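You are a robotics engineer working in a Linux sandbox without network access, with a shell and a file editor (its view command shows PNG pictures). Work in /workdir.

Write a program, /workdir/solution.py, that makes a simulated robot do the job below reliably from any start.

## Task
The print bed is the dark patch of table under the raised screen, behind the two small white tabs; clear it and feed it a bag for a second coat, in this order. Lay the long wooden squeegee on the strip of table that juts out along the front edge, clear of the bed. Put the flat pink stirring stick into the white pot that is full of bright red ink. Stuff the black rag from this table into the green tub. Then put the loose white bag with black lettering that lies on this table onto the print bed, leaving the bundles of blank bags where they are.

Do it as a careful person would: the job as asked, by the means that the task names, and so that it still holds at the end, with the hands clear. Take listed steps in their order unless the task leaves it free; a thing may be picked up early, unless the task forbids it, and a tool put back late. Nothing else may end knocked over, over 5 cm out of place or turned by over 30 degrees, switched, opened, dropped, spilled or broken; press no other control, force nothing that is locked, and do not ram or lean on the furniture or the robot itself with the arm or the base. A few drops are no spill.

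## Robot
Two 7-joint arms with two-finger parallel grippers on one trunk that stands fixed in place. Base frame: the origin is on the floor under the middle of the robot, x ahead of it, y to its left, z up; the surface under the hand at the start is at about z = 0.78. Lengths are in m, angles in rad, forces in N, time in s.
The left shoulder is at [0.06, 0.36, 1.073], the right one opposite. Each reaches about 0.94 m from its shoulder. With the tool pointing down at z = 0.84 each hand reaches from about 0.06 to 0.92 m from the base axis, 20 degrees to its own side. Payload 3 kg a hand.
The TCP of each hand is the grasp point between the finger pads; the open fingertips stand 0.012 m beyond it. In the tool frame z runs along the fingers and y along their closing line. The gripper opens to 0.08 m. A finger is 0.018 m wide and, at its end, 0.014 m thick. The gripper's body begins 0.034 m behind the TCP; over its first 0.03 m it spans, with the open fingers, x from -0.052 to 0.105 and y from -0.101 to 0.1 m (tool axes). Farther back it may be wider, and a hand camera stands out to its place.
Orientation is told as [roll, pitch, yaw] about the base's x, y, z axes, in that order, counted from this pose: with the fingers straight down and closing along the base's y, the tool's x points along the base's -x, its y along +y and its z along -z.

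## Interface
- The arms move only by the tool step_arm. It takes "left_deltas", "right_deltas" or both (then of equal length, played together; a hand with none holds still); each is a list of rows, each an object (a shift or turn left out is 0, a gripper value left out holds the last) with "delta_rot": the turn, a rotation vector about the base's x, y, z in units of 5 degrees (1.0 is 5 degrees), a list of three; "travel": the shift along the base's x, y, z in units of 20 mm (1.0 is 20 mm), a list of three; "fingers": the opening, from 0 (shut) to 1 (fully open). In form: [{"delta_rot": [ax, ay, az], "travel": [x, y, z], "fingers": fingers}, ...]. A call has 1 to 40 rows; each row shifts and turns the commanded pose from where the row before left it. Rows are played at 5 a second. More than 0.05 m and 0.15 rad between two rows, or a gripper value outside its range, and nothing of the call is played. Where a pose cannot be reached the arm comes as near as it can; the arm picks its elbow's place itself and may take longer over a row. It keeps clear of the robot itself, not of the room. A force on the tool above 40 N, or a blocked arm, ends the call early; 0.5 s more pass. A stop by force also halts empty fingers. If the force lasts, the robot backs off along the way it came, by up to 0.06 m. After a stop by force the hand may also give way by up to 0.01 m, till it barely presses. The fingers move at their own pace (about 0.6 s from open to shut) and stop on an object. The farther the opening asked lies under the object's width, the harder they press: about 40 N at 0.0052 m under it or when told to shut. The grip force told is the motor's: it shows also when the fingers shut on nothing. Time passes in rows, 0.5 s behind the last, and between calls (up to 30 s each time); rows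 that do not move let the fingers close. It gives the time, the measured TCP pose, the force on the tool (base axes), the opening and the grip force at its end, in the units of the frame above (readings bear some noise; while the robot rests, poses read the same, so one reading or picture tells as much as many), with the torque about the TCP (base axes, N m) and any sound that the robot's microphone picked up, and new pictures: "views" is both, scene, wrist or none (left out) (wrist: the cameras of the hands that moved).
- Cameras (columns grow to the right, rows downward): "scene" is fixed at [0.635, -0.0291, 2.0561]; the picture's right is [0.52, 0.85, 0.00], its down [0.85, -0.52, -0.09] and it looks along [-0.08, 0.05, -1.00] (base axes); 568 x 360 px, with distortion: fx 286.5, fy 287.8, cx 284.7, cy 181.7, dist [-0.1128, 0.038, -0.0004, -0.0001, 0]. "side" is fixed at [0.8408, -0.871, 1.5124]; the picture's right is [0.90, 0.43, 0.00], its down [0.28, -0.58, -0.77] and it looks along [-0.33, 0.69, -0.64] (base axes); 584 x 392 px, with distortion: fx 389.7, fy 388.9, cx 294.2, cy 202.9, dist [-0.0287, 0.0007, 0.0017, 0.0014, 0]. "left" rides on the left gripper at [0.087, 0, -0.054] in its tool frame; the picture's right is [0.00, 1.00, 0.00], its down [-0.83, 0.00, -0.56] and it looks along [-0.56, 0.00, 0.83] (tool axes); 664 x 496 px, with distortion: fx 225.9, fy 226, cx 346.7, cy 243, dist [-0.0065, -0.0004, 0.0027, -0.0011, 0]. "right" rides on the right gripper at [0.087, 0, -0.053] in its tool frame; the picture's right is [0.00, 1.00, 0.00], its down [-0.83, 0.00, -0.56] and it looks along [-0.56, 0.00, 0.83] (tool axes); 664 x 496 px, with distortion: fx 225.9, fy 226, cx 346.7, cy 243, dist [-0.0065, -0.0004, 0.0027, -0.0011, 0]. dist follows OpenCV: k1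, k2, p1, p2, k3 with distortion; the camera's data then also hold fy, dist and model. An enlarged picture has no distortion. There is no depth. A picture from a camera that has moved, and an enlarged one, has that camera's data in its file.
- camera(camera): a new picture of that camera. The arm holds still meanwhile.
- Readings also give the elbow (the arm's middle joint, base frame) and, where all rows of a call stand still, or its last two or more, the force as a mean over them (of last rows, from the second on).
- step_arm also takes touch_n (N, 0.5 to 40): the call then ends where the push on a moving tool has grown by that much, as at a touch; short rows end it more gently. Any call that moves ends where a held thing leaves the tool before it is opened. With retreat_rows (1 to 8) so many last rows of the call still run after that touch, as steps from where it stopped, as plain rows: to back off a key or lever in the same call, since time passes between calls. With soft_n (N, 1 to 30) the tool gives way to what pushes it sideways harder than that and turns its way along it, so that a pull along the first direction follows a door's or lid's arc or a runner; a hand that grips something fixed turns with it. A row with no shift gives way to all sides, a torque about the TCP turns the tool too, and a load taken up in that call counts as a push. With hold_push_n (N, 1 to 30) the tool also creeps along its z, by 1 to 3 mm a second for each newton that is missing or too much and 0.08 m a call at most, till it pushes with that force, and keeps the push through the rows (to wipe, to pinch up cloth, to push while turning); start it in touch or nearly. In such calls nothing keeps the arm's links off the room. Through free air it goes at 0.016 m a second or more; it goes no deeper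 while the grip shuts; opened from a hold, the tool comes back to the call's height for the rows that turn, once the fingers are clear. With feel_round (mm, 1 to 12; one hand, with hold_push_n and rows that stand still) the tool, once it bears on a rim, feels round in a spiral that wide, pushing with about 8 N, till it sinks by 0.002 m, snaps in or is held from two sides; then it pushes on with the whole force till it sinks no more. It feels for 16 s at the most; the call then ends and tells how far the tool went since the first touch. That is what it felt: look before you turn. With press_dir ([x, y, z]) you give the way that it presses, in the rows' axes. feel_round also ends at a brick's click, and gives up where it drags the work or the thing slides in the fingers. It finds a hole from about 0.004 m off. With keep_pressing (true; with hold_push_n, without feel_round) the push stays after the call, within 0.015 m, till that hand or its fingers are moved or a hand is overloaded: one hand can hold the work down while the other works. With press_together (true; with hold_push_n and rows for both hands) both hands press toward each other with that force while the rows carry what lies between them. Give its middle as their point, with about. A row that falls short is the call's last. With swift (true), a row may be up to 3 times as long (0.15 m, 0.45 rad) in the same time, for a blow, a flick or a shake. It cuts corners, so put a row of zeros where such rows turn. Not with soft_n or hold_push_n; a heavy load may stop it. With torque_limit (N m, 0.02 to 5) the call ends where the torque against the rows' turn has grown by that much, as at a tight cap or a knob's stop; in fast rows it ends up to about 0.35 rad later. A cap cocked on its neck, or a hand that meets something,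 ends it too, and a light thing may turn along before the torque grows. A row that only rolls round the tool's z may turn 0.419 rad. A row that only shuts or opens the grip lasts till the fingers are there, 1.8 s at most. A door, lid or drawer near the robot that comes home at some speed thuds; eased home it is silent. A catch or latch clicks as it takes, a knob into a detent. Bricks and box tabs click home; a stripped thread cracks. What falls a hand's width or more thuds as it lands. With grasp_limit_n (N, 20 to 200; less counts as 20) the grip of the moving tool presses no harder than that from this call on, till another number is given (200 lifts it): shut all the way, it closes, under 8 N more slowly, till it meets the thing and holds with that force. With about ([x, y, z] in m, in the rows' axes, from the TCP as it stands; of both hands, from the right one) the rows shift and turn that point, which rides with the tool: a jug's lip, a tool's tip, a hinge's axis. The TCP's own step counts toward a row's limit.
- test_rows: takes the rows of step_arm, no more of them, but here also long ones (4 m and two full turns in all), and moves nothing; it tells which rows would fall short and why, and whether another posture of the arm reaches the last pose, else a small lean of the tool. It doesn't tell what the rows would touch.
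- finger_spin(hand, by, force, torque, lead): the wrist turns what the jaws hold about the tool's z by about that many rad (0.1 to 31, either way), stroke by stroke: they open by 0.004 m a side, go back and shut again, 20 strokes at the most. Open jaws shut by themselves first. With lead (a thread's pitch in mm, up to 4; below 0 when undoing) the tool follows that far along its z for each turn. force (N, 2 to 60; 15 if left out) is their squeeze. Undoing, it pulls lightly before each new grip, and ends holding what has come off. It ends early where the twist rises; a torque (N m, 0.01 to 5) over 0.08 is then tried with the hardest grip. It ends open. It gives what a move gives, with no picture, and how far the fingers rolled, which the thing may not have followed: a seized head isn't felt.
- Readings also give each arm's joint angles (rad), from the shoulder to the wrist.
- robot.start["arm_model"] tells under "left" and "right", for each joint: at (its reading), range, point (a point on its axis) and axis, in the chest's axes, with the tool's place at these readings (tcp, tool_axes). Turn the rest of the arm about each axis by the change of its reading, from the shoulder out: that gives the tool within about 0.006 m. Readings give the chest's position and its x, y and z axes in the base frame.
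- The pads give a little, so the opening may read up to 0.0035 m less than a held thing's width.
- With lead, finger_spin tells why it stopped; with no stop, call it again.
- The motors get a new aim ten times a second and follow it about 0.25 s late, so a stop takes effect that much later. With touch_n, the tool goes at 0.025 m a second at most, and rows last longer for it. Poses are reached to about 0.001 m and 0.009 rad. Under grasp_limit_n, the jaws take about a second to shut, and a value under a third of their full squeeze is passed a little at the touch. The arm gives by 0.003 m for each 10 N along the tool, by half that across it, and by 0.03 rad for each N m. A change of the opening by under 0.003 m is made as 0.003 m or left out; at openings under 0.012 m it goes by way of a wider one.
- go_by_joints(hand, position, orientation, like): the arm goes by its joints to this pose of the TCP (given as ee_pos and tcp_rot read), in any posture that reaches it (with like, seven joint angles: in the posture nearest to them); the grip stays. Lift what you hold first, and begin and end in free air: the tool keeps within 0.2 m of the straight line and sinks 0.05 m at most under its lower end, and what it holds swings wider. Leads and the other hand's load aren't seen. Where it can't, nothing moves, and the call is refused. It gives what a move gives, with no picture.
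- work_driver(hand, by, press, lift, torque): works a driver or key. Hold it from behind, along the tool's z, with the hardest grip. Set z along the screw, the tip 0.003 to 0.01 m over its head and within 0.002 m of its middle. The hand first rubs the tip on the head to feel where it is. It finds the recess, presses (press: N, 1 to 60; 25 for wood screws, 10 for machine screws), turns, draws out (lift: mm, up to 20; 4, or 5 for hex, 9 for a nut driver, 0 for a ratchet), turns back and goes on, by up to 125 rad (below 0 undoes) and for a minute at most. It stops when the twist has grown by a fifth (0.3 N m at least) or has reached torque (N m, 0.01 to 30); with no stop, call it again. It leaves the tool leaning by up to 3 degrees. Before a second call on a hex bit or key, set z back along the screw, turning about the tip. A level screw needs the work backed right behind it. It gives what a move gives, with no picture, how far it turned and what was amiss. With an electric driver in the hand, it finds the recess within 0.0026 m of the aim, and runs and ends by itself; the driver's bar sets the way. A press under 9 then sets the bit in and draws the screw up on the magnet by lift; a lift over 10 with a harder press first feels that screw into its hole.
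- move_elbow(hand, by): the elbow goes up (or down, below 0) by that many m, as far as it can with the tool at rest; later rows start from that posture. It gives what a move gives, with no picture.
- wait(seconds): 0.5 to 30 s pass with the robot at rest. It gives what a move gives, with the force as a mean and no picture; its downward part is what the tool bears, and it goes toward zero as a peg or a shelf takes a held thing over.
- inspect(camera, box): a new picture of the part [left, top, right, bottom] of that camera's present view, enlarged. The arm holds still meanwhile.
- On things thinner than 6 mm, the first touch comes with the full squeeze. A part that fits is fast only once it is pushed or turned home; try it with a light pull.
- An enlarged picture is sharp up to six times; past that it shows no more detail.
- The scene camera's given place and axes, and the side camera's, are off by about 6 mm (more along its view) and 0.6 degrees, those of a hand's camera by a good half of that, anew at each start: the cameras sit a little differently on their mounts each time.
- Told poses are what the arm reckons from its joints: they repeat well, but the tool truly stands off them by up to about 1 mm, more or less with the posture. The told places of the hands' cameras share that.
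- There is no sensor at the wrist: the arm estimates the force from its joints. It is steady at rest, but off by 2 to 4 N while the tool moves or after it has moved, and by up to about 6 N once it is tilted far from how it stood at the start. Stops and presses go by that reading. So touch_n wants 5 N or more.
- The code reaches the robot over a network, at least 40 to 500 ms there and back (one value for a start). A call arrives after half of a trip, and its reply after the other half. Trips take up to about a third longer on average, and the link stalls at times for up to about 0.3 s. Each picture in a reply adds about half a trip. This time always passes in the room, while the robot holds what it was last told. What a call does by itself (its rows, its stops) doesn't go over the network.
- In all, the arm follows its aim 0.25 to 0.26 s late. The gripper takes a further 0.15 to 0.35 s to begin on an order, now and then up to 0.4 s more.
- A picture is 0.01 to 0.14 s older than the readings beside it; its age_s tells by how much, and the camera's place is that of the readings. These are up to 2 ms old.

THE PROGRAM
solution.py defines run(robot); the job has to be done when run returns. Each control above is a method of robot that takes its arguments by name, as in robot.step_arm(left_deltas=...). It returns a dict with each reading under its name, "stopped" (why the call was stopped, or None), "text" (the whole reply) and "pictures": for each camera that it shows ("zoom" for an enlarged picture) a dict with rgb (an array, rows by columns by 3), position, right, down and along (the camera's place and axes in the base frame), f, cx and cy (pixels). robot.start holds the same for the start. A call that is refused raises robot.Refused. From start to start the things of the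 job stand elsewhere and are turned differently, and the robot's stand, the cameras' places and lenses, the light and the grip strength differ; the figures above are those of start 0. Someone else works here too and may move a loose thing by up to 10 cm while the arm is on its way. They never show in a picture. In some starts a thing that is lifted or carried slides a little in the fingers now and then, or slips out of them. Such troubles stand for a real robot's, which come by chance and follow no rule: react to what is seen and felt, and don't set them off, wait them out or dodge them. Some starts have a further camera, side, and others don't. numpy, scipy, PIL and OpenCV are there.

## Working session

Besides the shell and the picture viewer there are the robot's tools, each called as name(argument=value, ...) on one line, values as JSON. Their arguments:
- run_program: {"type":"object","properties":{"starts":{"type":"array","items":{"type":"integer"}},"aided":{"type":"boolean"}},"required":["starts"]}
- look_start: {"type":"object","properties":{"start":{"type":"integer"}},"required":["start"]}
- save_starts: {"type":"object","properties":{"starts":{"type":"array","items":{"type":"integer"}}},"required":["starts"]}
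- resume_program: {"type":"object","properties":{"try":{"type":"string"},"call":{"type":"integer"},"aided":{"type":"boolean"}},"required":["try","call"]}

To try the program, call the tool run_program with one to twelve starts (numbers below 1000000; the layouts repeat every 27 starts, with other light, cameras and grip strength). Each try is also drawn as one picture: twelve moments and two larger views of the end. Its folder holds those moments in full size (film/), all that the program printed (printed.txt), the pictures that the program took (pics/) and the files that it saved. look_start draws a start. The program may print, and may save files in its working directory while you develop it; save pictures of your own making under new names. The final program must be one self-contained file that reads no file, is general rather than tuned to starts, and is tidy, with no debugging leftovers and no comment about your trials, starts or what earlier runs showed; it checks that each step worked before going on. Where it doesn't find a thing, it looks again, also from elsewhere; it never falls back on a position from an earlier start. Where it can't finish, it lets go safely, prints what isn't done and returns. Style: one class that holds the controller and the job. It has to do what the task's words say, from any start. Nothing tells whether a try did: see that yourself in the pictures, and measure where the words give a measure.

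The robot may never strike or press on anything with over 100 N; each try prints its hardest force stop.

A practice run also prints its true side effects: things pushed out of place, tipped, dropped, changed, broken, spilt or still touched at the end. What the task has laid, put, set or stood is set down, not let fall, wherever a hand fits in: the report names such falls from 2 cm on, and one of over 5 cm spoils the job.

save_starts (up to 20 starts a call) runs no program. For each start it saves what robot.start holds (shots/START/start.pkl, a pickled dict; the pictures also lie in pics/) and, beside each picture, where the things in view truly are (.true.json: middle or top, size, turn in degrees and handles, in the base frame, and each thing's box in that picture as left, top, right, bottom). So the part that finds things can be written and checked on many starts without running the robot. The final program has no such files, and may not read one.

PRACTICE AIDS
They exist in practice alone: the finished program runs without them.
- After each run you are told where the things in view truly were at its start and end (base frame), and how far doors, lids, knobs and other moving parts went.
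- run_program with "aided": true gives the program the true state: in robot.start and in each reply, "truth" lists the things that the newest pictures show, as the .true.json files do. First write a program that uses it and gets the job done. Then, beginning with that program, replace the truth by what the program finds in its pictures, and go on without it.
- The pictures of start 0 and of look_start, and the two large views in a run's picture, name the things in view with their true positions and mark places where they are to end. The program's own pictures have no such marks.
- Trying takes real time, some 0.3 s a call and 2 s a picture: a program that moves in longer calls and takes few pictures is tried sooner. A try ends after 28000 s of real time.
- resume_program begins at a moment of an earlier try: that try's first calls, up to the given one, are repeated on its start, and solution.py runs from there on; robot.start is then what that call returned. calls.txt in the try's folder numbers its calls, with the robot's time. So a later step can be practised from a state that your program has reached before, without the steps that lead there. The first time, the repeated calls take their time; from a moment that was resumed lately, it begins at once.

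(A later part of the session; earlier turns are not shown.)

```bash
cd /workdir; cat dev/src/c_motion.py dev/src/d_look.py
```

```text
class PrintBedJob:
    """The controller of the two arms and the job that it does."""

    def __init__(self, robot):
        self.robot = robot
        self.reading = dict(robot.start)
        self.table = None
        self.scene_correction = np.eye(4)
        self.at = {}            # the frame of each thing that rests on the table
        self.upright = True     # whether the squeegee stands on its blade
        self.dipped = False     # whether the stick stands in the pot, leaning along the pot's x
        self.holding = {}       # for each hand that holds a thing, that thing's points
        self.last_grasp = None
        self.aim = None         # the pose that a hand was last sent to take or press a thing in
        self.failed_aims = []
        self.strokes_left = 10  # how often the bag may still be drawn over the table

    # ------------------------------------------------------------------ moving

    def call(self, control, **arguments):
        try:
            reply = getattr(self.robot, control)(**arguments)
        except self.robot.Refused as refusal:
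            raise Setback(f"{control} was refused: {refusal}")
        self.reading.update(reply)
        return reply

    def pose(self, hand):
        pose = shift(*self.reading[hand + "_ee_pos"])
        pose[:3, :3] = Rotation.from_euler("xyz", self.reading[hand + "_tcp_rot"]).as_matrix()
        return pose @ DOWN

    def width(self, hand):
        return self.reading[hand + "_width"]

    @staticmethod
    def rows(poses):
        travel = np.diff(poses[:, :3, 3], axis=0) / 0.02
        turns = poses[1:, :3, :3] @ np.swapaxes(poses[:-1, :3, :3], 1, 2)
        turns = Rotation.from_matrix(turns).as_rotvec() / (5 * DEG)
        return [{"travel": t.tolist(), "delta_rot": r.tolist()} for t, r in zip(travel, turns)]

    def play(self, hand, stops, step, swing, opening=None, **options):
        """Moves through the stops; tells whether the move ran to its end."""
        rows = self.rows(sweep(hand, [self.pose(hand), *stops], step, swing))
        if opening is not None:
            rows[0]["fingers"] = opening / OPEN
        for part in np.array_split(rows, -(-len(rows) // 40)):
            stopped = self.call("step_arm", **{hand + "_deltas": list(part)}, **options)["stopped"]
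            if stopped and "left the tool" in stopped and hand in self.holding:
                self.lose(hand)
            if stopped:
                return False
        return True

    def move(self, hand, *stops, step=0.045, opening=None, **options):
        if hand in self.holding:
            step = min(step, 0.03)
        ended = self.play(hand, stops, step, min(0.14, 5 * step), opening, **options)
        distance, angle = gap(self.pose(hand), stops[-1])
        if not ended or distance > 0.012 or angle > 0.08:
            raise Setback(f"the {hand} hand did not get where it was to go")

    def feel(self, hand, goal, force=6.0):
        """Goes slowly toward goal till the hand meets something; tells how far short it ends."""
        for _ in range(4):
            before = self.pose(hand)
            step = 0.002 if gap(before, goal)[0] < 0.06 else 0.003
            if self.play(hand, [goal], step, 0.03, touch_n=force):
                break
            if gap(before, self.pose(hand))[0] < 0.002:
                break
        return gap(self.pose(hand), goal)[0]

    def fingers(self, hand, *openings):
        rows = [{"fingers": float(opening) / OPEN} for opening in openings]
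        self.call("step_arm", **{hand + "_deltas": rows})
        return self.width(hand)

    def block(self, x0, x1, y0, y1, height):
        x, y, top, _ = self.table @ ((x0 + x1) / 2, (y0 + y1) / 2, height, 1)
        return x, y, yaw_of(self.table), (x1 - x0) / 2, (y1 - y0) / 2, 0, top

    def blocks(self, skip=()):
        """What the hands must keep clear of, but for the things named in skip."""
        blocks = [(*shoulder[:2], 0, 0, 0, 0.1, 1.15) for shoulder in SHOULDER.values()]
        blocks += [self.block(*fixture) for fixture in FIXTURES if self.table is not None]
        length, thickness, height = SQUEEGEE
        if not self.upright:
            thickness, height = height, thickness
        sizes = {"squeegee": (length / 2, thickness / 2, 0, height),
                 "stick": (STICK[0] / 2, STICK[1] / 2, 0, STICK[2]),
                 "rag": (RAG[0] / 2, RAG[1] / 2, 0, RAG[2]),
                 "pot": (0, 0, POT[0], POT[2]),
                 "tub": (0, 0, TUB[0], TUB[2])}
        for name, (half_x, half_y, rounding, height) in sizes.items():
            if name in self.at and name not in skip:
                pose = self.at[name]
                blocks.append((*pose[:2, 3], yaw_of(pose), half_x, half_y, rounding,
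                               TABLE_Z + height))
        if self.dipped and "pot" in self.at:
            pose = self.at["pot"] @ shift(0.04)
            blocks.append((*pose[:2, 3], yaw_of(pose), 0.03, 0, 0.02, TABLE_Z + 0.15))
        return np.array(blocks)

    def room(self, hand, poses, load=None, skip=(), opening=OPEN):
        """The least distance of arm, hand and load from all else, for each of the poses.

        Fingers and load may touch the table and the things named in skip.
        """
        blocks = self.blocks()
        body = carried(poses, HAND_POINTS)
        balls = arm_shape(hand, poses)[0]
        ends = fingertips(opening) if load is None else np.vstack([fingertips(opening), load])
        return np.min([clearance(body, blocks).min(-1),
                       body[..., 2].min(-1) - TABLE_Z,
                       (clearance(balls, blocks[len(SHOULDER):]) - ARM_RADII).min(-1),
                       (balls[..., 2] - TABLE_Z - ARM_RADII).min(-1),
                       clearance(carried(poses, ends), self.blocks(skip)).min(-1)], 0)

    def route(self, hand, start, goal, load=None):
        """The lowest free way from start to goal, as (cost, stops), or None.

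        A load takes a detour rather than pass over the floor or over things it could knock down.
        """
        needed = min(0.025, self.room(hand, np.array([start, goal]), load).min() - 0.002)
        a, b = to_polar(hand, np.array([start, goal]))
        noise = np.random.default_rng(0).normal(size=(0 if load is None else 24, 6))
        offsets = np.vstack([np.zeros(6), noise * (0.1, 0.25, 0, 0.6, 0, 0)])
        middles = from_polar(hand, (a + b) / 2 + offsets)
        ways = [(0, [])] + [(0, [middle]) for middle in middles]
        ways += [(height, [start, middle, goal])
                 for height, middle in product((0.9, 0.95, 1.0, 1.05, 1.1, 1.2), middles[:8])]
        best, shortest = None, 0.015 * len(sweep(hand, [start, goal], 0.03, 0.15))
        for height, way in ways:
            cost = 4 * max(height - max(start[2, 3], goal[2, 3]), 0)
            if best and cost + shortest > best[0] - 0.05:
                break
            way = [raised(pose, max(height - pose[2, 3], 0)) for pose in way]
            way = drawn_in(hand, sweep(hand, [start, *way, goal], 0.18, 0.55))[1:-1]
            poses = sweep(hand, [start, *way, goal], 0.03, 0.15)
            cost += 0.015 * len(poses)
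            if load is not None:
                below = carried(poses, load) * (1, 1, 0) + (0, 0, TABLE_Z + 0.035)
                risky = (clearance(below, self.blocks()) < 0.005) | ~within_any(TOP, self.on_table(below))
                cost += 0.03 * risky.any(1).sum()
            if best and cost >= best[0]:
                continue
            span = arm_shape(hand, poses)[1]
            if (span.min() > min(SPAN[0], span[0]) - 0.01
                    and span.max() < max(SPAN[1], span[0]) + 0.002
                    and np.abs(to_polar(hand, poses[1:])[:, 3]).max() < YAW_RANGE + 0.1
                    and self.room(hand, poses, load).min() >= needed):
                best = cost, [*way, goal]
        return best

    def go_elbow_up(self, hand, goal):
        """Goes to goal by the joints, into the posture that has the elbow above the arm."""
        joints, side = self.reading[hand + "_joint angles"], SIDE[hand]
        _, bearing, _, yaw, _, _ = to_polar(hand, goal)
        like = [-side * bearing, joints[1] * np.cos(joints[2]), 0, max(joints[3], 0.9), 0,
                joints[5], side * yaw - PI / 4]
        orientation = Rotation.from_matrix((goal @ DOWN)[:3, :3]).as_euler("xyz")
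        self.call("go_by_joints", hand=hand, position=goal[:3, 3].tolist(),
                  orientation=orientation.tolist(), like=[float(angle) for angle in like])

    def unwind(self, hand):
        """Sets an empty arm's posture right if it has drifted, given room for the hand to sway."""
        pose, drift = self.pose(hand), abs(self.reading[hand + "_joint angles"][2])
        sway = np.interp(drift, (0.7, 1.5), (0.03, 0.12))
        if (drift > 0.4 and hand not in self.holding and pose[2, 3] > TABLE_Z + 0.08
                and self.room(hand, pose[None])[0] > sway):
            with suppress(Setback):
                self.go_elbow_up(hand, pose)

    def can_follow(self, hand, first, *stops):
        """Whether there is a free way to first, and the robot finds all the stops in reach."""
        self.make_way_for(hand)
        self.unwind(hand)
        way = self.route(hand, self.pose(hand), first, self.holding.get(hand))
        if way is None:
            return False
        stops = [self.pose(hand), *way[1], *stops]
        poses = sweep(hand, stops, 0.08, 0.3)
        if len(poses) > 41:
            poses = sweep(hand, stops, 0.2, 0.7)
        try:
            reply = self.call("test_rows", **{hand + "_deltas": self.rows(poses)[:40]})
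        except Setback:
            return True
        return "fall short" not in reply["text"]

    def travel(self, hand, goal, opening=None):
        self.unwind(hand)
        way = self.route(hand, self.pose(hand), goal, self.holding.get(hand))
        if way is None:
            raise Setback(f"there is no free way for the {hand} hand")
        self.move(hand, *way[1], opening=opening)
        self.unwind(hand)

    @staticmethod
    def rest_pose(hand):
        return tool(0.27, 0.6 * SIDE[hand], 1.24, -0.45 * SIDE[hand])

    def park(self, *hands):
        """Takes the hands (both if none is named) aside, to where they overlook the table."""
        for hand in hands or SIDE:
            if gap(self.pose(hand), self.rest_pose(hand))[0] < 0.02:
                continue
            if self.table is None:
                self.move(hand, raised(self.pose(hand), 0.05), self.rest_pose(hand))
            else:
                self.travel(hand, self.rest_pose(hand), opening=OPEN)

    def make_way_for(self, hand):
        self.park(*(other for other in SIDE if other != hand))

    def take(self, hand, name, points, least, most):
        """Shuts the fingers on a thing and notes its points in the tool's frame."""
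        width = self.fingers(hand, 0)
        if not least < width < most:
            self.fingers(hand, OPEN)
            raise Setback(f"the fingers did not get hold of the {name}")
        self.last_grasp = self.pose(hand)
        in_hand = relative(self.last_grasp, self.at.pop(name))
        self.holding[hand] = carried(in_hand, points)
        return in_hand

    def lose(self, hand):
        del self.holding[hand]
        raise Setback(f"what the {hand} hand held has slipped out of it")

    def check_hold(self, hand, least):
        if self.width(hand) < least:
            self.lose(hand)

    def release(self, hand, opening):
        """Opens the fingers gently, so that the thing settles between them."""
        self.move(hand, raised(self.pose(hand), 0.001))
        self.fingers(hand, *np.arange(self.width(hand), opening, 0.008)[1:], *[opening] * 3)
        del self.holding[hand]

    def let_go(self):
        """Puts back what a hand still holds, or else sets it down, and takes both hands clear."""
        for hand, load in list(self.holding.items()):
            way = self.route(hand, self.pose(hand), raised(self.last_grasp, 0.06), load)
            if way:
                self.play(hand, way[1], 0.03, 0.14)
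            self.feel(hand, raised(self.pose(hand), TABLE_Z - self.pose(hand)[2, 3]))
            self.release(hand, OPEN)
        for hand in SIDE:
            pose = self.pose(hand)
            if pose[2, 3] < 1.0:
                back = pose @ shift(z=-0.05)
                self.play(hand, [back, drawn_in(hand, raised(back, 0.08))], 0.02, 0.1)
        for hand in SIDE:
            try:
                self.park(hand)
            except Setback:
                pose = self.pose(hand)
                self.play(hand, [drawn_in(hand, raised(pose, max(1.15 - pose[2, 3], 0)))], 0.02, 0.1)
                if self.pose(hand)[2, 3] < 1.05:
                    raise
                self.go_elbow_up(hand, self.rest_pose(hand))


    # ------------------------------------------------------------------ looking

    def view(self, camera):
        picture = self.call("camera", camera=camera)["pictures"][camera]
        if camera in SIDE:
            return make_view(picture, hand_covers(self.pose(camera), self.width(camera)))
        covers = [cover for hand in SIDE for cover
                  in arm_covers(hand, self.pose(hand), np.array(self.reading[hand + "_elbow"]))]
        return make_view(picture, covers, self.scene_correction)

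    def on_table(self, points):
        return carried(np.linalg.inv(self.table), points)

    def draped(self, points):
        """Points of the bag, lifted to where it lies on the bundle or hangs down from it."""
        x, y, _ = np.moveaxis(self.on_table(points), -1, 0)
        aside = np.hypot(x - np.clip(x, *BUNDLE[:2]), y - np.clip(y, *BUNDLE[2:4]))
        return points + ramp(aside, 0.1, 0)[..., None] * (0, 0, BUNDLE[4])

    def find(self, view, name, trust=0.0, sure=False):
        """The (shape, frame) of a thing in a view, or None.

        A known thing is sought near its place, and a match elsewhere has to be better by trust.
        """
        last = self.at.get(name)
        fixtures = FIXTURES[1:] if name == "bag" else FIXTURES

        def cost(middles):
            spots = self.on_table(middles)
            barred = ~within_any(TOP, spots) | within_any(fixtures, spots)
            moved = 0 if last is None else np.linalg.norm(middles - last[:3, 3], axis=1)
            return barred + trust * ramp(moved, 0.005, 0.02)

        if name in ("pot", "tub"):
            view = without(view, "pink" if name == "pot" else "black") if self.holding else view
        else:
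            cue = SHAPES[name][0]["cue"]
            view = {**view, cue: np.float32(view[cue] * table_pixels(view, self.table))}
        lay = self.draped if name == "bag" else np.asarray
        found = []
        for look in SHAPES[name]:
            middle, reach = (self.table, 1.0) if last is None else (last, 0.12 + look["size"])
            value, sight, pose = find_shape(view, look, middle[:3, 3], reach, cost, lay)
            if sure or last is None:
                value -= 0.1 + (sight < 0.4)
            if value > look["least"]:
                unchanged = look is (STANDING if self.upright else LYING)
                found.append((-value - 2 * trust * unchanged, look, pose))
        return cheapest(found)[0][1:] if found else None

    def note(self, view, name, trust=0.0, tolerance=0.0):
        """Takes a thing's place from a view, if it is off by more than tolerance.

        Tells whether the thing was seen.
        """
        found = self.find(view, name, trust, sure=tolerance > 0)
        if found is None:
            return False
        look, pose = found
        if name in self.at:
            if gap(self.at[name], pose)[0] < tolerance:
                return True
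            turned = wrap(yaw_of(self.at[name]) - yaw_of(pose))
            if name == "bag" and abs(turned) > PI / 2:
                return False
            if name in ("pot", "tub", "rag"):
                pose = pose @ turn("z", turned)
            elif (name == "stick" or look is STANDING) and abs(turned) > PI / 2:
                pose = pose @ turn("z", PI)
        if name == "squeegee":
            self.upright = look is STANDING
        self.at[name] = pose
        return True

    def glance(self, camera, names=("pot", "tub")):
        """Takes a picture and notes those of the things that someone has moved."""
        view = self.view(camera)
        for name in names:
            if name in self.at:
                self.note(view, name, trust=0.12, tolerance=0.02)
        return view

    def overlook(self, x, y):
        """A view from high above that spot of the table."""
        goal = self.table @ tool(x, y, 0.5, 0, 14 * DEG)
        hand = min(SIDE, key=lambda hand: arm_shape(hand, goal)[1] + 0.06 * SIDE[hand])
        self.make_way_for(hand)
        self.travel(hand, drawn_in(hand, goal), opening=OPEN)
        return self.view(hand)

    def seek(self, *names):
        """Looks from one place after another for those of the things whose place is not known."""
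        for spot in (*OVERLOOKS, None):
            missing = [name for name in names if name not in self.at]
            if not missing:
                return
            if spot is None:
                self.park()
            view = self.view("scene") if spot is None else self.overlook(*spot)
            missing = [name for name in missing if not self.note(view, name)]
        if missing:
            raise Setback(f"the {missing[0]} is nowhere to be seen")

    def vantages(self, hand, name, near):
        """Free poses round near from which the hand's camera sees all of a thing, the best first.

        An empty hand looks straight down on it; one that holds something keeps its attitude.
        """
        points = carried(self.at[name], SHAPES[name][0]["points"][::4])
        if hand in self.holding:
            offsets = grid(spread(0.18, 9), spread(0.18, 9), (0, 0.05))
            poses, cost = np.array([shift(*offset) @ near for offset in offsets]), 0.0
        else:
            middle, yaw = points.mean(0), yaw_of(near @ DOWN)
            choices = grid(np.array([0, -30, 30, -60, 60, -100, 100, 180]) * DEG, (0, 0.2, 0.4, 0.6),
                           spread(0.15, 5), spread(0.12, 3), (0.17, 0.24, 0.32, 0.42, 0.52))
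            poses = np.array([shift(*middle) @ turn("z", yaw + swing) @ tool(*spot, 0, lean)
                              for swing, lean, *spot in choices])
            aside = carried(poses, CAMERA[None])[:, 0, :2] - middle[:2]
            cost = np.linalg.norm(aside, axis=1) + 0.1 * np.abs(choices[:, 0])
        margin = field_margin(poses, points) - (0 if hand in self.holding else 0.12)
        cost += (np.linalg.norm(poses[:, :3, 3] - near[:3, 3], axis=1) + 4 * np.maximum(-margin, 0)
                 + 0.05 * strain(hand, poses))
        poses = poses[np.argsort(cost)[:min(np.isfinite(cost).sum(), 200)]]
        return poses[self.room(hand, poses, self.holding.get(hand)) > 0.012]

    def look_over(self, hand, name, near=None):
        """Looks closely at a thing, if need be from several sides; gives the view that shows it."""
        poses = self.vantages(hand, name, self.pose(hand) if near is None else near)
        for pose in (*poses[:1], *poses[6::15][:3]):
            if self.can_follow(hand, pose):
                self.travel(hand, pose, opening=None if hand in self.holding else OPEN)
                view = self.glance(hand, {"pot", "tub"} - {name})
                if self.note(view, name):
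                    return view
        del self.at[name]
        raise Setback(f"the {name} is not where it was")

    def nearer_hand(self, name):
        return min(SIDE, key=lambda hand: np.linalg.norm(self.at[name][:3, 3] - SHOULDER[hand]))

    def take_stock(self):
        """Finds the table, first roughly from afar and then by its tabs, and the things on it."""
        self.park()
        self.scene_correction = np.eye(4)
        views = [self.view(camera) for camera in ("scene", *SIDE)]
        for spot in OVERLOOKS:
            self.table = fit_table(views, guess_table(views), 0.12)[1]
            views.append(self.overlook(*spot))
            value, self.table = fit_table(views[-1:], self.table, 0.036)
            if value > 0.3:
                break
        else:
            raise Setback("the print bed is not seen")
        self.scene_correction = self.table @ np.linalg.inv(fit_table(views[:1], self.table, 0.036)[1])
        for name in SHAPES:
            self.note(views[-1], name)
        self.seek(*SHAPES)
        return True
```

```bash
cd /workdir; sed -n 1,300p dev/src/e_job.py
```

```text
    # ------------------------------------------------------------------ taking things

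    def misgivings(self, poses):
        """For each pose, how often a try that aimed at about the same one has gone wrong."""
        return sum((np.abs(poses - aim) * (1, 1, 1, 8)).max((-1, -2)) < 0.35
                   for aim in self.failed_aims)

    def choose(self, name, options, points, lift):
        """The best (hand, grasp, release) that works out, of options that begin with their cost."""
        ranked, resting = [], self.at.pop(name)
        for cost, hand, grasp, release in cheapest(options)[:20]:
            load = carried(relative(grasp, resting), points)
            carry = self.route(hand, raised(grasp, lift), release, load)
            if carry:
                ranked.append((cost + carry[0], hand, grasp, release, carry[1]))
        self.at[name] = resting
        for _, hand, grasp, release, carry in cheapest(ranked)[:12]:
            if self.can_follow(hand, drawn_in(hand, raised(grasp, 0.1)), grasp, raised(grasp, lift),
                               *carry):
                return hand, grasp, release
        return None

    def approach(self, name, plan, opening, hover):
        """Brings a hand to just above a thing, till two looks show that thing in the same place.

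        Gives what plan gave, with the grasp set to that place. The bag is too large to be seen
        whole from close by, so there the second look only counts if it shows a clear shift.
        """
        planned, upright, unsure = None, self.upright, True
        for _ in range(10):
            before = self.at[name]
            distance, angle = (1, 1) if planned is None else gap(planned, before)
            if distance > 0.02 or angle > 0.12 or upright != self.upright:
                planned, upright, chosen = before, self.upright, plan()
                if chosen is None:
                    raise Setback(f"no arm can get at the {name} where it lies")
                hand, self.aim, rest = chosen
                hold = relative(planned, self.aim)
            if unsure:
                self.look_over(hand, name, before @ hold)
                unsure = False
                continue
            self.travel(hand, drawn_in(hand, raised(before @ hold, hover)), opening=opening)
            view = self.glance(hand)
            if name == "bag":
                self.note(view, name, trust=0.12, tolerance=0.03)
            seen = name == "bag" or self.note(view, name, trust=0.12)
            distance, angle = gap(before, self.at[name])
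            if seen and distance < min(0.6 * SHAPES[name][0]["margin"], 0.01) and angle < 0.04:
                return hand, self.at[name] @ hold, rest
            unsure = not seen or distance > 0.03
        raise Setback(f"the {name} is not seen in the same place twice")

    def grasp_options(self, name, holds, opening=OPEN):
        """The (cost, hand, grasp) that are in reach and free, of (cost, hold) in a thing's frame.

        Where there is no other way, a finger may come down on the rag, which is soft.
        """
        grasps = self.at[name] @ np.array([hold for _, hold in holds])
        costs = np.array([cost for cost, _ in holds]) + 0.25 * self.misgivings(grasps)
        options = []
        for hand in SIDE:
            room = self.room(hand, grasps, skip=[name], opening=opening)
            free = self.room(hand, grasps, skip=[name, "rag"], opening=opening) > 0.003
            total = costs + 0.5 * strain(hand, grasps) + 30 * np.maximum(0.012 - room, 0)
            options += [(total[i], hand, grasps[i]) for i in np.flatnonzero(np.isfinite(total) & free)]
        return cheapest(options)

    # ------------------------------------------------------------------ the squeegee

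    def squeegee_points(self, upright):
        length, thickness, height = SQUEEGEE
        along = spread(length / 2, 11)
        if upright:
            return np.vstack([grid(along, 0, 0), grid(along, spread(thickness / 2, 2), height)])
        return grid(along, spread(height / 2, 3), (0, thickness))

    def squeegee_is_laid(self):
        outline = carried(relative(self.table, self.at["squeegee"]), self.squeegee_points(False))
        return not self.upright and within(STRIP, outline, -0.003).all()

    def squeegee_holds(self):
        """Across the handle; when it lies, one finger rests on the blade, against the wood.

        That hold is shallow, so it has to be at the middle for the squeegee to stay level.
        """
        holds = []
        for yaw, lean, along in product((0, PI), (0, 12, 24, 32), (0, -0.02, 0.02, -0.04, 0.04)):
            hold = tool(0, 0, 0, yaw, lean * DEG)
            if self.upright:
                hold = shift(along, 0, SQUEEGEE[2] - 0.016) @ hold
            else:
                hold = shift(along / 2, 0.008, 0.021) @ turn("x", -3 * DEG) @ hold
            holds.append((0.012 * lean + (16 if self.upright else 50) * abs(along), hold))
        return holds

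    def strip_places(self):
        """(cost, pose) for the squeegee on free parts of the strip; one that stands is tipped."""
        places = []
        blocks, middle = self.blocks(["squeegee"]), (STRIP[0] + STRIP[1]) / 2
        ends = STRIP[2] + SQUEEGEE[0] / 2 + 0.03, STRIP[3] - SQUEEGEE[0] / 2 - 0.03
        for across, along, yaw in product(spread(0.035, 3), np.arange(*ends, 0.04), spread(PI / 2, 2)):
            place = self.table @ frame(middle + across, along, yaw)
            room = clearance(carried(place, self.squeegee_points(False)), blocks).min()
            if room < 0.02:
                continue
            cost = 3 * abs(across) + 8 * max(0.06 - room, 0)
            if self.upright:
                tipped = place @ shift(y=-0.028) @ turn("x", -35 * DEG)
                places += [(cost, tipped), (cost, tipped @ turn("z", PI))]
            else:
                places.append((cost, place))
        return places

    def relay_places(self, hand):
        """(cost, pose) for the squeegee on the bed, within easy reach of the other hand."""
        other = next(other for other in SIDE if other != hand)
        blocks, places = self.blocks(["squeegee"]), []
        for x, y, yaw in grid((-0.2, -0.14, -0.08), spread(0.2, 9), np.arange(0, 2 * PI, PI / 6)):
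            place = self.table @ frame(x, y, yaw)
            distance = np.linalg.norm((place[:3, 3] - SHOULDER[other])[:2])
            room = clearance(carried(place, self.squeegee_points(False)), blocks).min()
            if distance < 0.75 and room > 0.02:
                places.append((4 * max(distance - 0.65, 0) + 8 * max(0.06 - room, 0), place))
        return places

    def plan_squeegee(self):
        """Straight to the strip if one arm can do that, else nearer to the other arm."""
        grasps = self.grasp_options("squeegee", self.squeegee_holds())
        points, strip = self.squeegee_points(self.upright), self.strip_places()
        for relay in (False, True):
            options = []
            for hand in SIDE:
                places = self.relay_places(hand) if relay else strip
                for cost, _, grasp in [g for g in grasps if g[1] == hand][:6] if places else ():
                    releases = np.array([place for _, place in places])
                    releases = raised(releases @ relative(self.at["squeegee"], grasp), 0.03)
                    resting = self.at.pop("squeegee")
                    room = self.room(hand, raised(releases, -0.03))
                    self.at["squeegee"] = resting
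                    moved = to_polar(hand, releases) - to_polar(hand, grasp)
                    total = (cost + np.array([cost for cost, _ in places])
                             + 0.5 * np.maximum(strain(hand, releases),
                                                strain(hand, raised(releases, -0.03)))
                             + 0.5 * np.linalg.norm(releases[:, :3, 3] - grasp[:3, 3], axis=1)
                             + 0.08 * np.abs(moved[:, 3] + moved[:, 1]))
                    total[room < 0.01] = np.inf
                    options += [(total[i], hand, grasp, releases[i])
                                for i in np.argsort(total)[:16:2] if np.isfinite(total[i])]
            chosen = self.choose("squeegee", options, points, 0.035)
            if chosen:
                return chosen
        return None

    def lay_squeegee(self):
        self.seek("squeegee", "pot", "tub")
        if self.squeegee_is_laid():
            return True
        hand, grasp, release = self.approach("squeegee", self.plan_squeegee, OPEN, 0.08)
        upright = self.upright
        self.move(hand, raised(grasp, 0.035 if upright else 0.025))
        if upright:
            if self.feel(hand, grasp) > 0.006:
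                raise Setback("the fingers met something beside the squeegee")
        elif not 0.004 < self.feel(hand, raised(grasp, -0.008)) < 0.012:
            raise Setback("the finger did not come down on the squeegee's blade")
        widths = (0.016, 0.03) if upright else (0.05, 0.07)
        in_hand = self.take(hand, "squeegee", self.squeegee_points(upright), *widths)
        self.move(hand, raised(self.pose(hand), 0.035), step=0.012)
        self.check_hold(hand, widths[0])
        self.travel(hand, release)
        self.check_hold(hand, widths[0])
        self.glance("scene")
        if self.room(hand, raised(release, -0.02)[None], self.holding[hand])[0] < 0.002:
            raise Setback("the place for the squeegee is no longer free")
        self.feel(hand, raised(release, -0.045))
        self.check_hold(hand, widths[0])
        left = self.pose(hand) @ in_hand
        self.release(hand, OPEN)
        tipped = left[2, 2] < 0.9
        if tipped:
            side = left[:2, 2] / np.linalg.norm(left[:2, 2])
            self.at["squeegee"] = frame(*(left[:2, 3] + 0.025 * side), np.arctan2(-side[0], side[1]),
                                        TABLE_Z)
        else:
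            self.at["squeegee"] = frame(*left[:2, 3], yaw_of(left), TABLE_Z)
        self.upright = upright and not tipped
        back = self.pose(hand) @ shift(z=-0.05)
        self.move(hand, back, drawn_in(hand, raised(back, 0.12)), step=0.02)
        self.look_over(hand, "squeegee")
        return self.squeegee_is_laid()

    # ------------------------------------------------------------------ the stick

    @staticmethod
    def stick_points():
        return grid(spread(STICK[0] / 2, 6), spread(STICK[1] / 2, 2), STICK[2] / 2)

    @staticmethod
    def free_end(in_hand):
        """Which end of the stick, 1 or -1 along its x, points away from the fingers."""
        return 1 if np.linalg.inv(in_hand)[0, 3] < 0 else -1

    def squared_stick(self, grasp):
        """The stick's frame once the shutting fingers have turned it square to them."""
        skew = wrap(2 * (yaw_of(grasp) - yaw_of(self.at["stick"]))) / 2
        pivot = shift(*grasp[:3, 3])
        return pivot @ turn("z", skew) @ relative(pivot, self.at["stick"])

    def dip(self, bearing, in_hand):
        """The tool's poses with the stick aslant over the pot's middle, and then on its bottom."""
        pot = frame(*self.at["pot"][:2, 3], bearing, TABLE_Z)
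        held = (turn("y", 68 * DEG) @ shift(-STICK[0] / 2, 0, -STICK[2] / 2)
                @ turn("z", 0 if self.free_end(in_hand) > 0 else PI) @ np.linalg.inv(in_hand))
        return pot @ shift(z=POT[2] + 0.025) @ held, pot @ shift(0.016, 0, 0.005) @ held

    def dip_options(self, hand, in_hand):
        """(cost, bearing) for the ways to dip a stick so held, the best first."""
        bearings = np.arange(0, 2 * PI, PI / 12)
        high, low = np.swapaxes([self.dip(bearing, in_hand) for bearing in bearings], 0, 1)
        room = self.room(hand, low, skip=["stick"])
        cost = 0.5 * np.max([strain(hand, poses) for poses in (low, high, low @ shift(z=-0.06))], 0)
        cost += 10 * np.maximum(0.03 - room, 0)
        cost += 0.1 * (1 - np.cos(bearings - yaw_of(self.table)))
        outward = self.at["pot"][:2, 3] - SHOULDER[hand][:2]
        cost += 0.2 * (1 - np.cos(bearings - np.arctan2(outward[1], outward[0])))
        return [(cost[i], bearings[i]) for i in np.argsort(cost)
                if np.isfinite(cost[i]) and room[i] > 0.008]

    def plan_stick(self):
        """The fingers take one end and slant toward the other, so the stick can be stood on end."""
        slants = [(PI, lean) for lean in (0, 10, 20, 30, 36, 42)] + [(0, lean) for lean in (0, -8, -16)]
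        holds = [(0.02 * abs(30 - abs(lean)) + 15 * inset + 0.035 * abs(skew),
                  turn("z", end) @ touching(inset - STICK[0] / 2, 0, yaw + skew * DEG, lean * DEG))
                 for end, inset, skew, (yaw, lean)
                 in product((0, PI), (0.017, 0.03, 0.045), spread(30, 5), slants)]
        options = []
        for cost, hand, grasp in self.grasp_options("stick", holds, STICK_OPENING)[:30]:
            in_hand = relative(grasp, self.squared_stick(grasp))
            options += [(cost + more, hand, grasp, self.dip(bearing, in_hand)[0])
                        for more, bearing in self.dip_options(hand, in_hand)[:6:2]]
        return self.choose("stick", options, self.stick_points(), 0.06)

    def stick_in_hand(self, view, hand, in_hand):
        """The stick's pose in the tool's frame as the view shows it: it may have swung or slid."""
        look, pinch = {**SHAPES["stick"][0], "margin": 0.002}, shift(z=0.007)

        def poses(moves):
            return np.array([pinch @ turn("y", swing) @ shift(0, aside, -pinch[2, 3]) @ in_hand
                             @ shift(slide) for swing, slide, aside in moves])

        def score(moves):
            match, sight = likeness(view, look, self.pose(hand) @ poses(moves))
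            return (match / np.maximum(sight, 0.7) - 0.08 * ramp(np.abs(moves[:, 0]), 0, 0.15)
                    - 5 * np.abs(moves[:, 1]))

        seeds = grid(spread(1.6, 33), spread(0.02, 5), spread(0.006, 7))
        move = search(score, seeds, (0.1, 0.01, 0.002), tries=2)[None]
        return poses(move)[0] if score(move)[0] > 0.35 else in_hand

    def lower_into_pot(self, hand, in_hand):
        """Brings the held stick down to the bottom of the pot, as pot and stick now are."""
        for _ in range(5):
            for _, bearing in self.dip_options(hand, in_hand)[:8]:
                if self.can_follow(hand, *self.dip(bearing, in_hand)):
                    break
            else:
                raise Setback("the stick cannot be brought to the pot")
            planned = self.dip(bearing, in_hand)[0]
            view = self.look_over(hand, "pot", planned)
            self.check_hold(hand, 0.008)
            in_hand = self.stick_in_hand(view, hand, in_hand)
            self.holding[hand] = carried(in_hand, self.stick_points())
            high, low = self.dip(bearing, in_hand)
            if gap(planned, high)[0] > 0.025:
                continue
            self.travel(hand, high)
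            self.check_hold(hand, 0.008)
            short, pot = self.feel(hand, raised(low, -0.008), force=5.0), self.at["pot"]
            self.check_hold(hand, 0.008)
            in_field = field_margin(self.pose(hand), carried(pot, np.array([(0, 0, POT[2])]))) > 0.1
            seen = not in_field or self.note(self.view(hand), "pot")
            if short < 0.04 and seen and gap(pot, self.at["pot"])[0] < 0.025:
                return
            self.move(hand, high, step=0.02)
        raise Setback("the stick did not go into the pot")

    def stick_is_in_pot(self, view):
        """Whether pink runs from within the pot out over its rim; notes which way it leans."""
        best = 0.0, 0.0
        for bearing, foot in grid(np.arange(0, 2 * PI, PI / 18), (-0.033, -0.015, 0)):
            slant = np.arctan2(POT[2], POT[0] - foot)
            stick = self.at["pot"] @ turn("z", bearing) @ shift(foot) @ turn("y", -slant)
            points = carried(stick, grid(np.linspace(0.085, 0.165, 12), spread(0.007, 3), 0.003))
            pink = np.multiply(*sample(view, "pink", points)).reshape(2, 6, 3).max(2).mean(1)
            best = max(best, (pink.min(), bearing))
        self.dipped = best[0] > 0.5
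        self.at["pot"] = self.at["pot"] @ turn("z", best[1])
        return self.dipped
```

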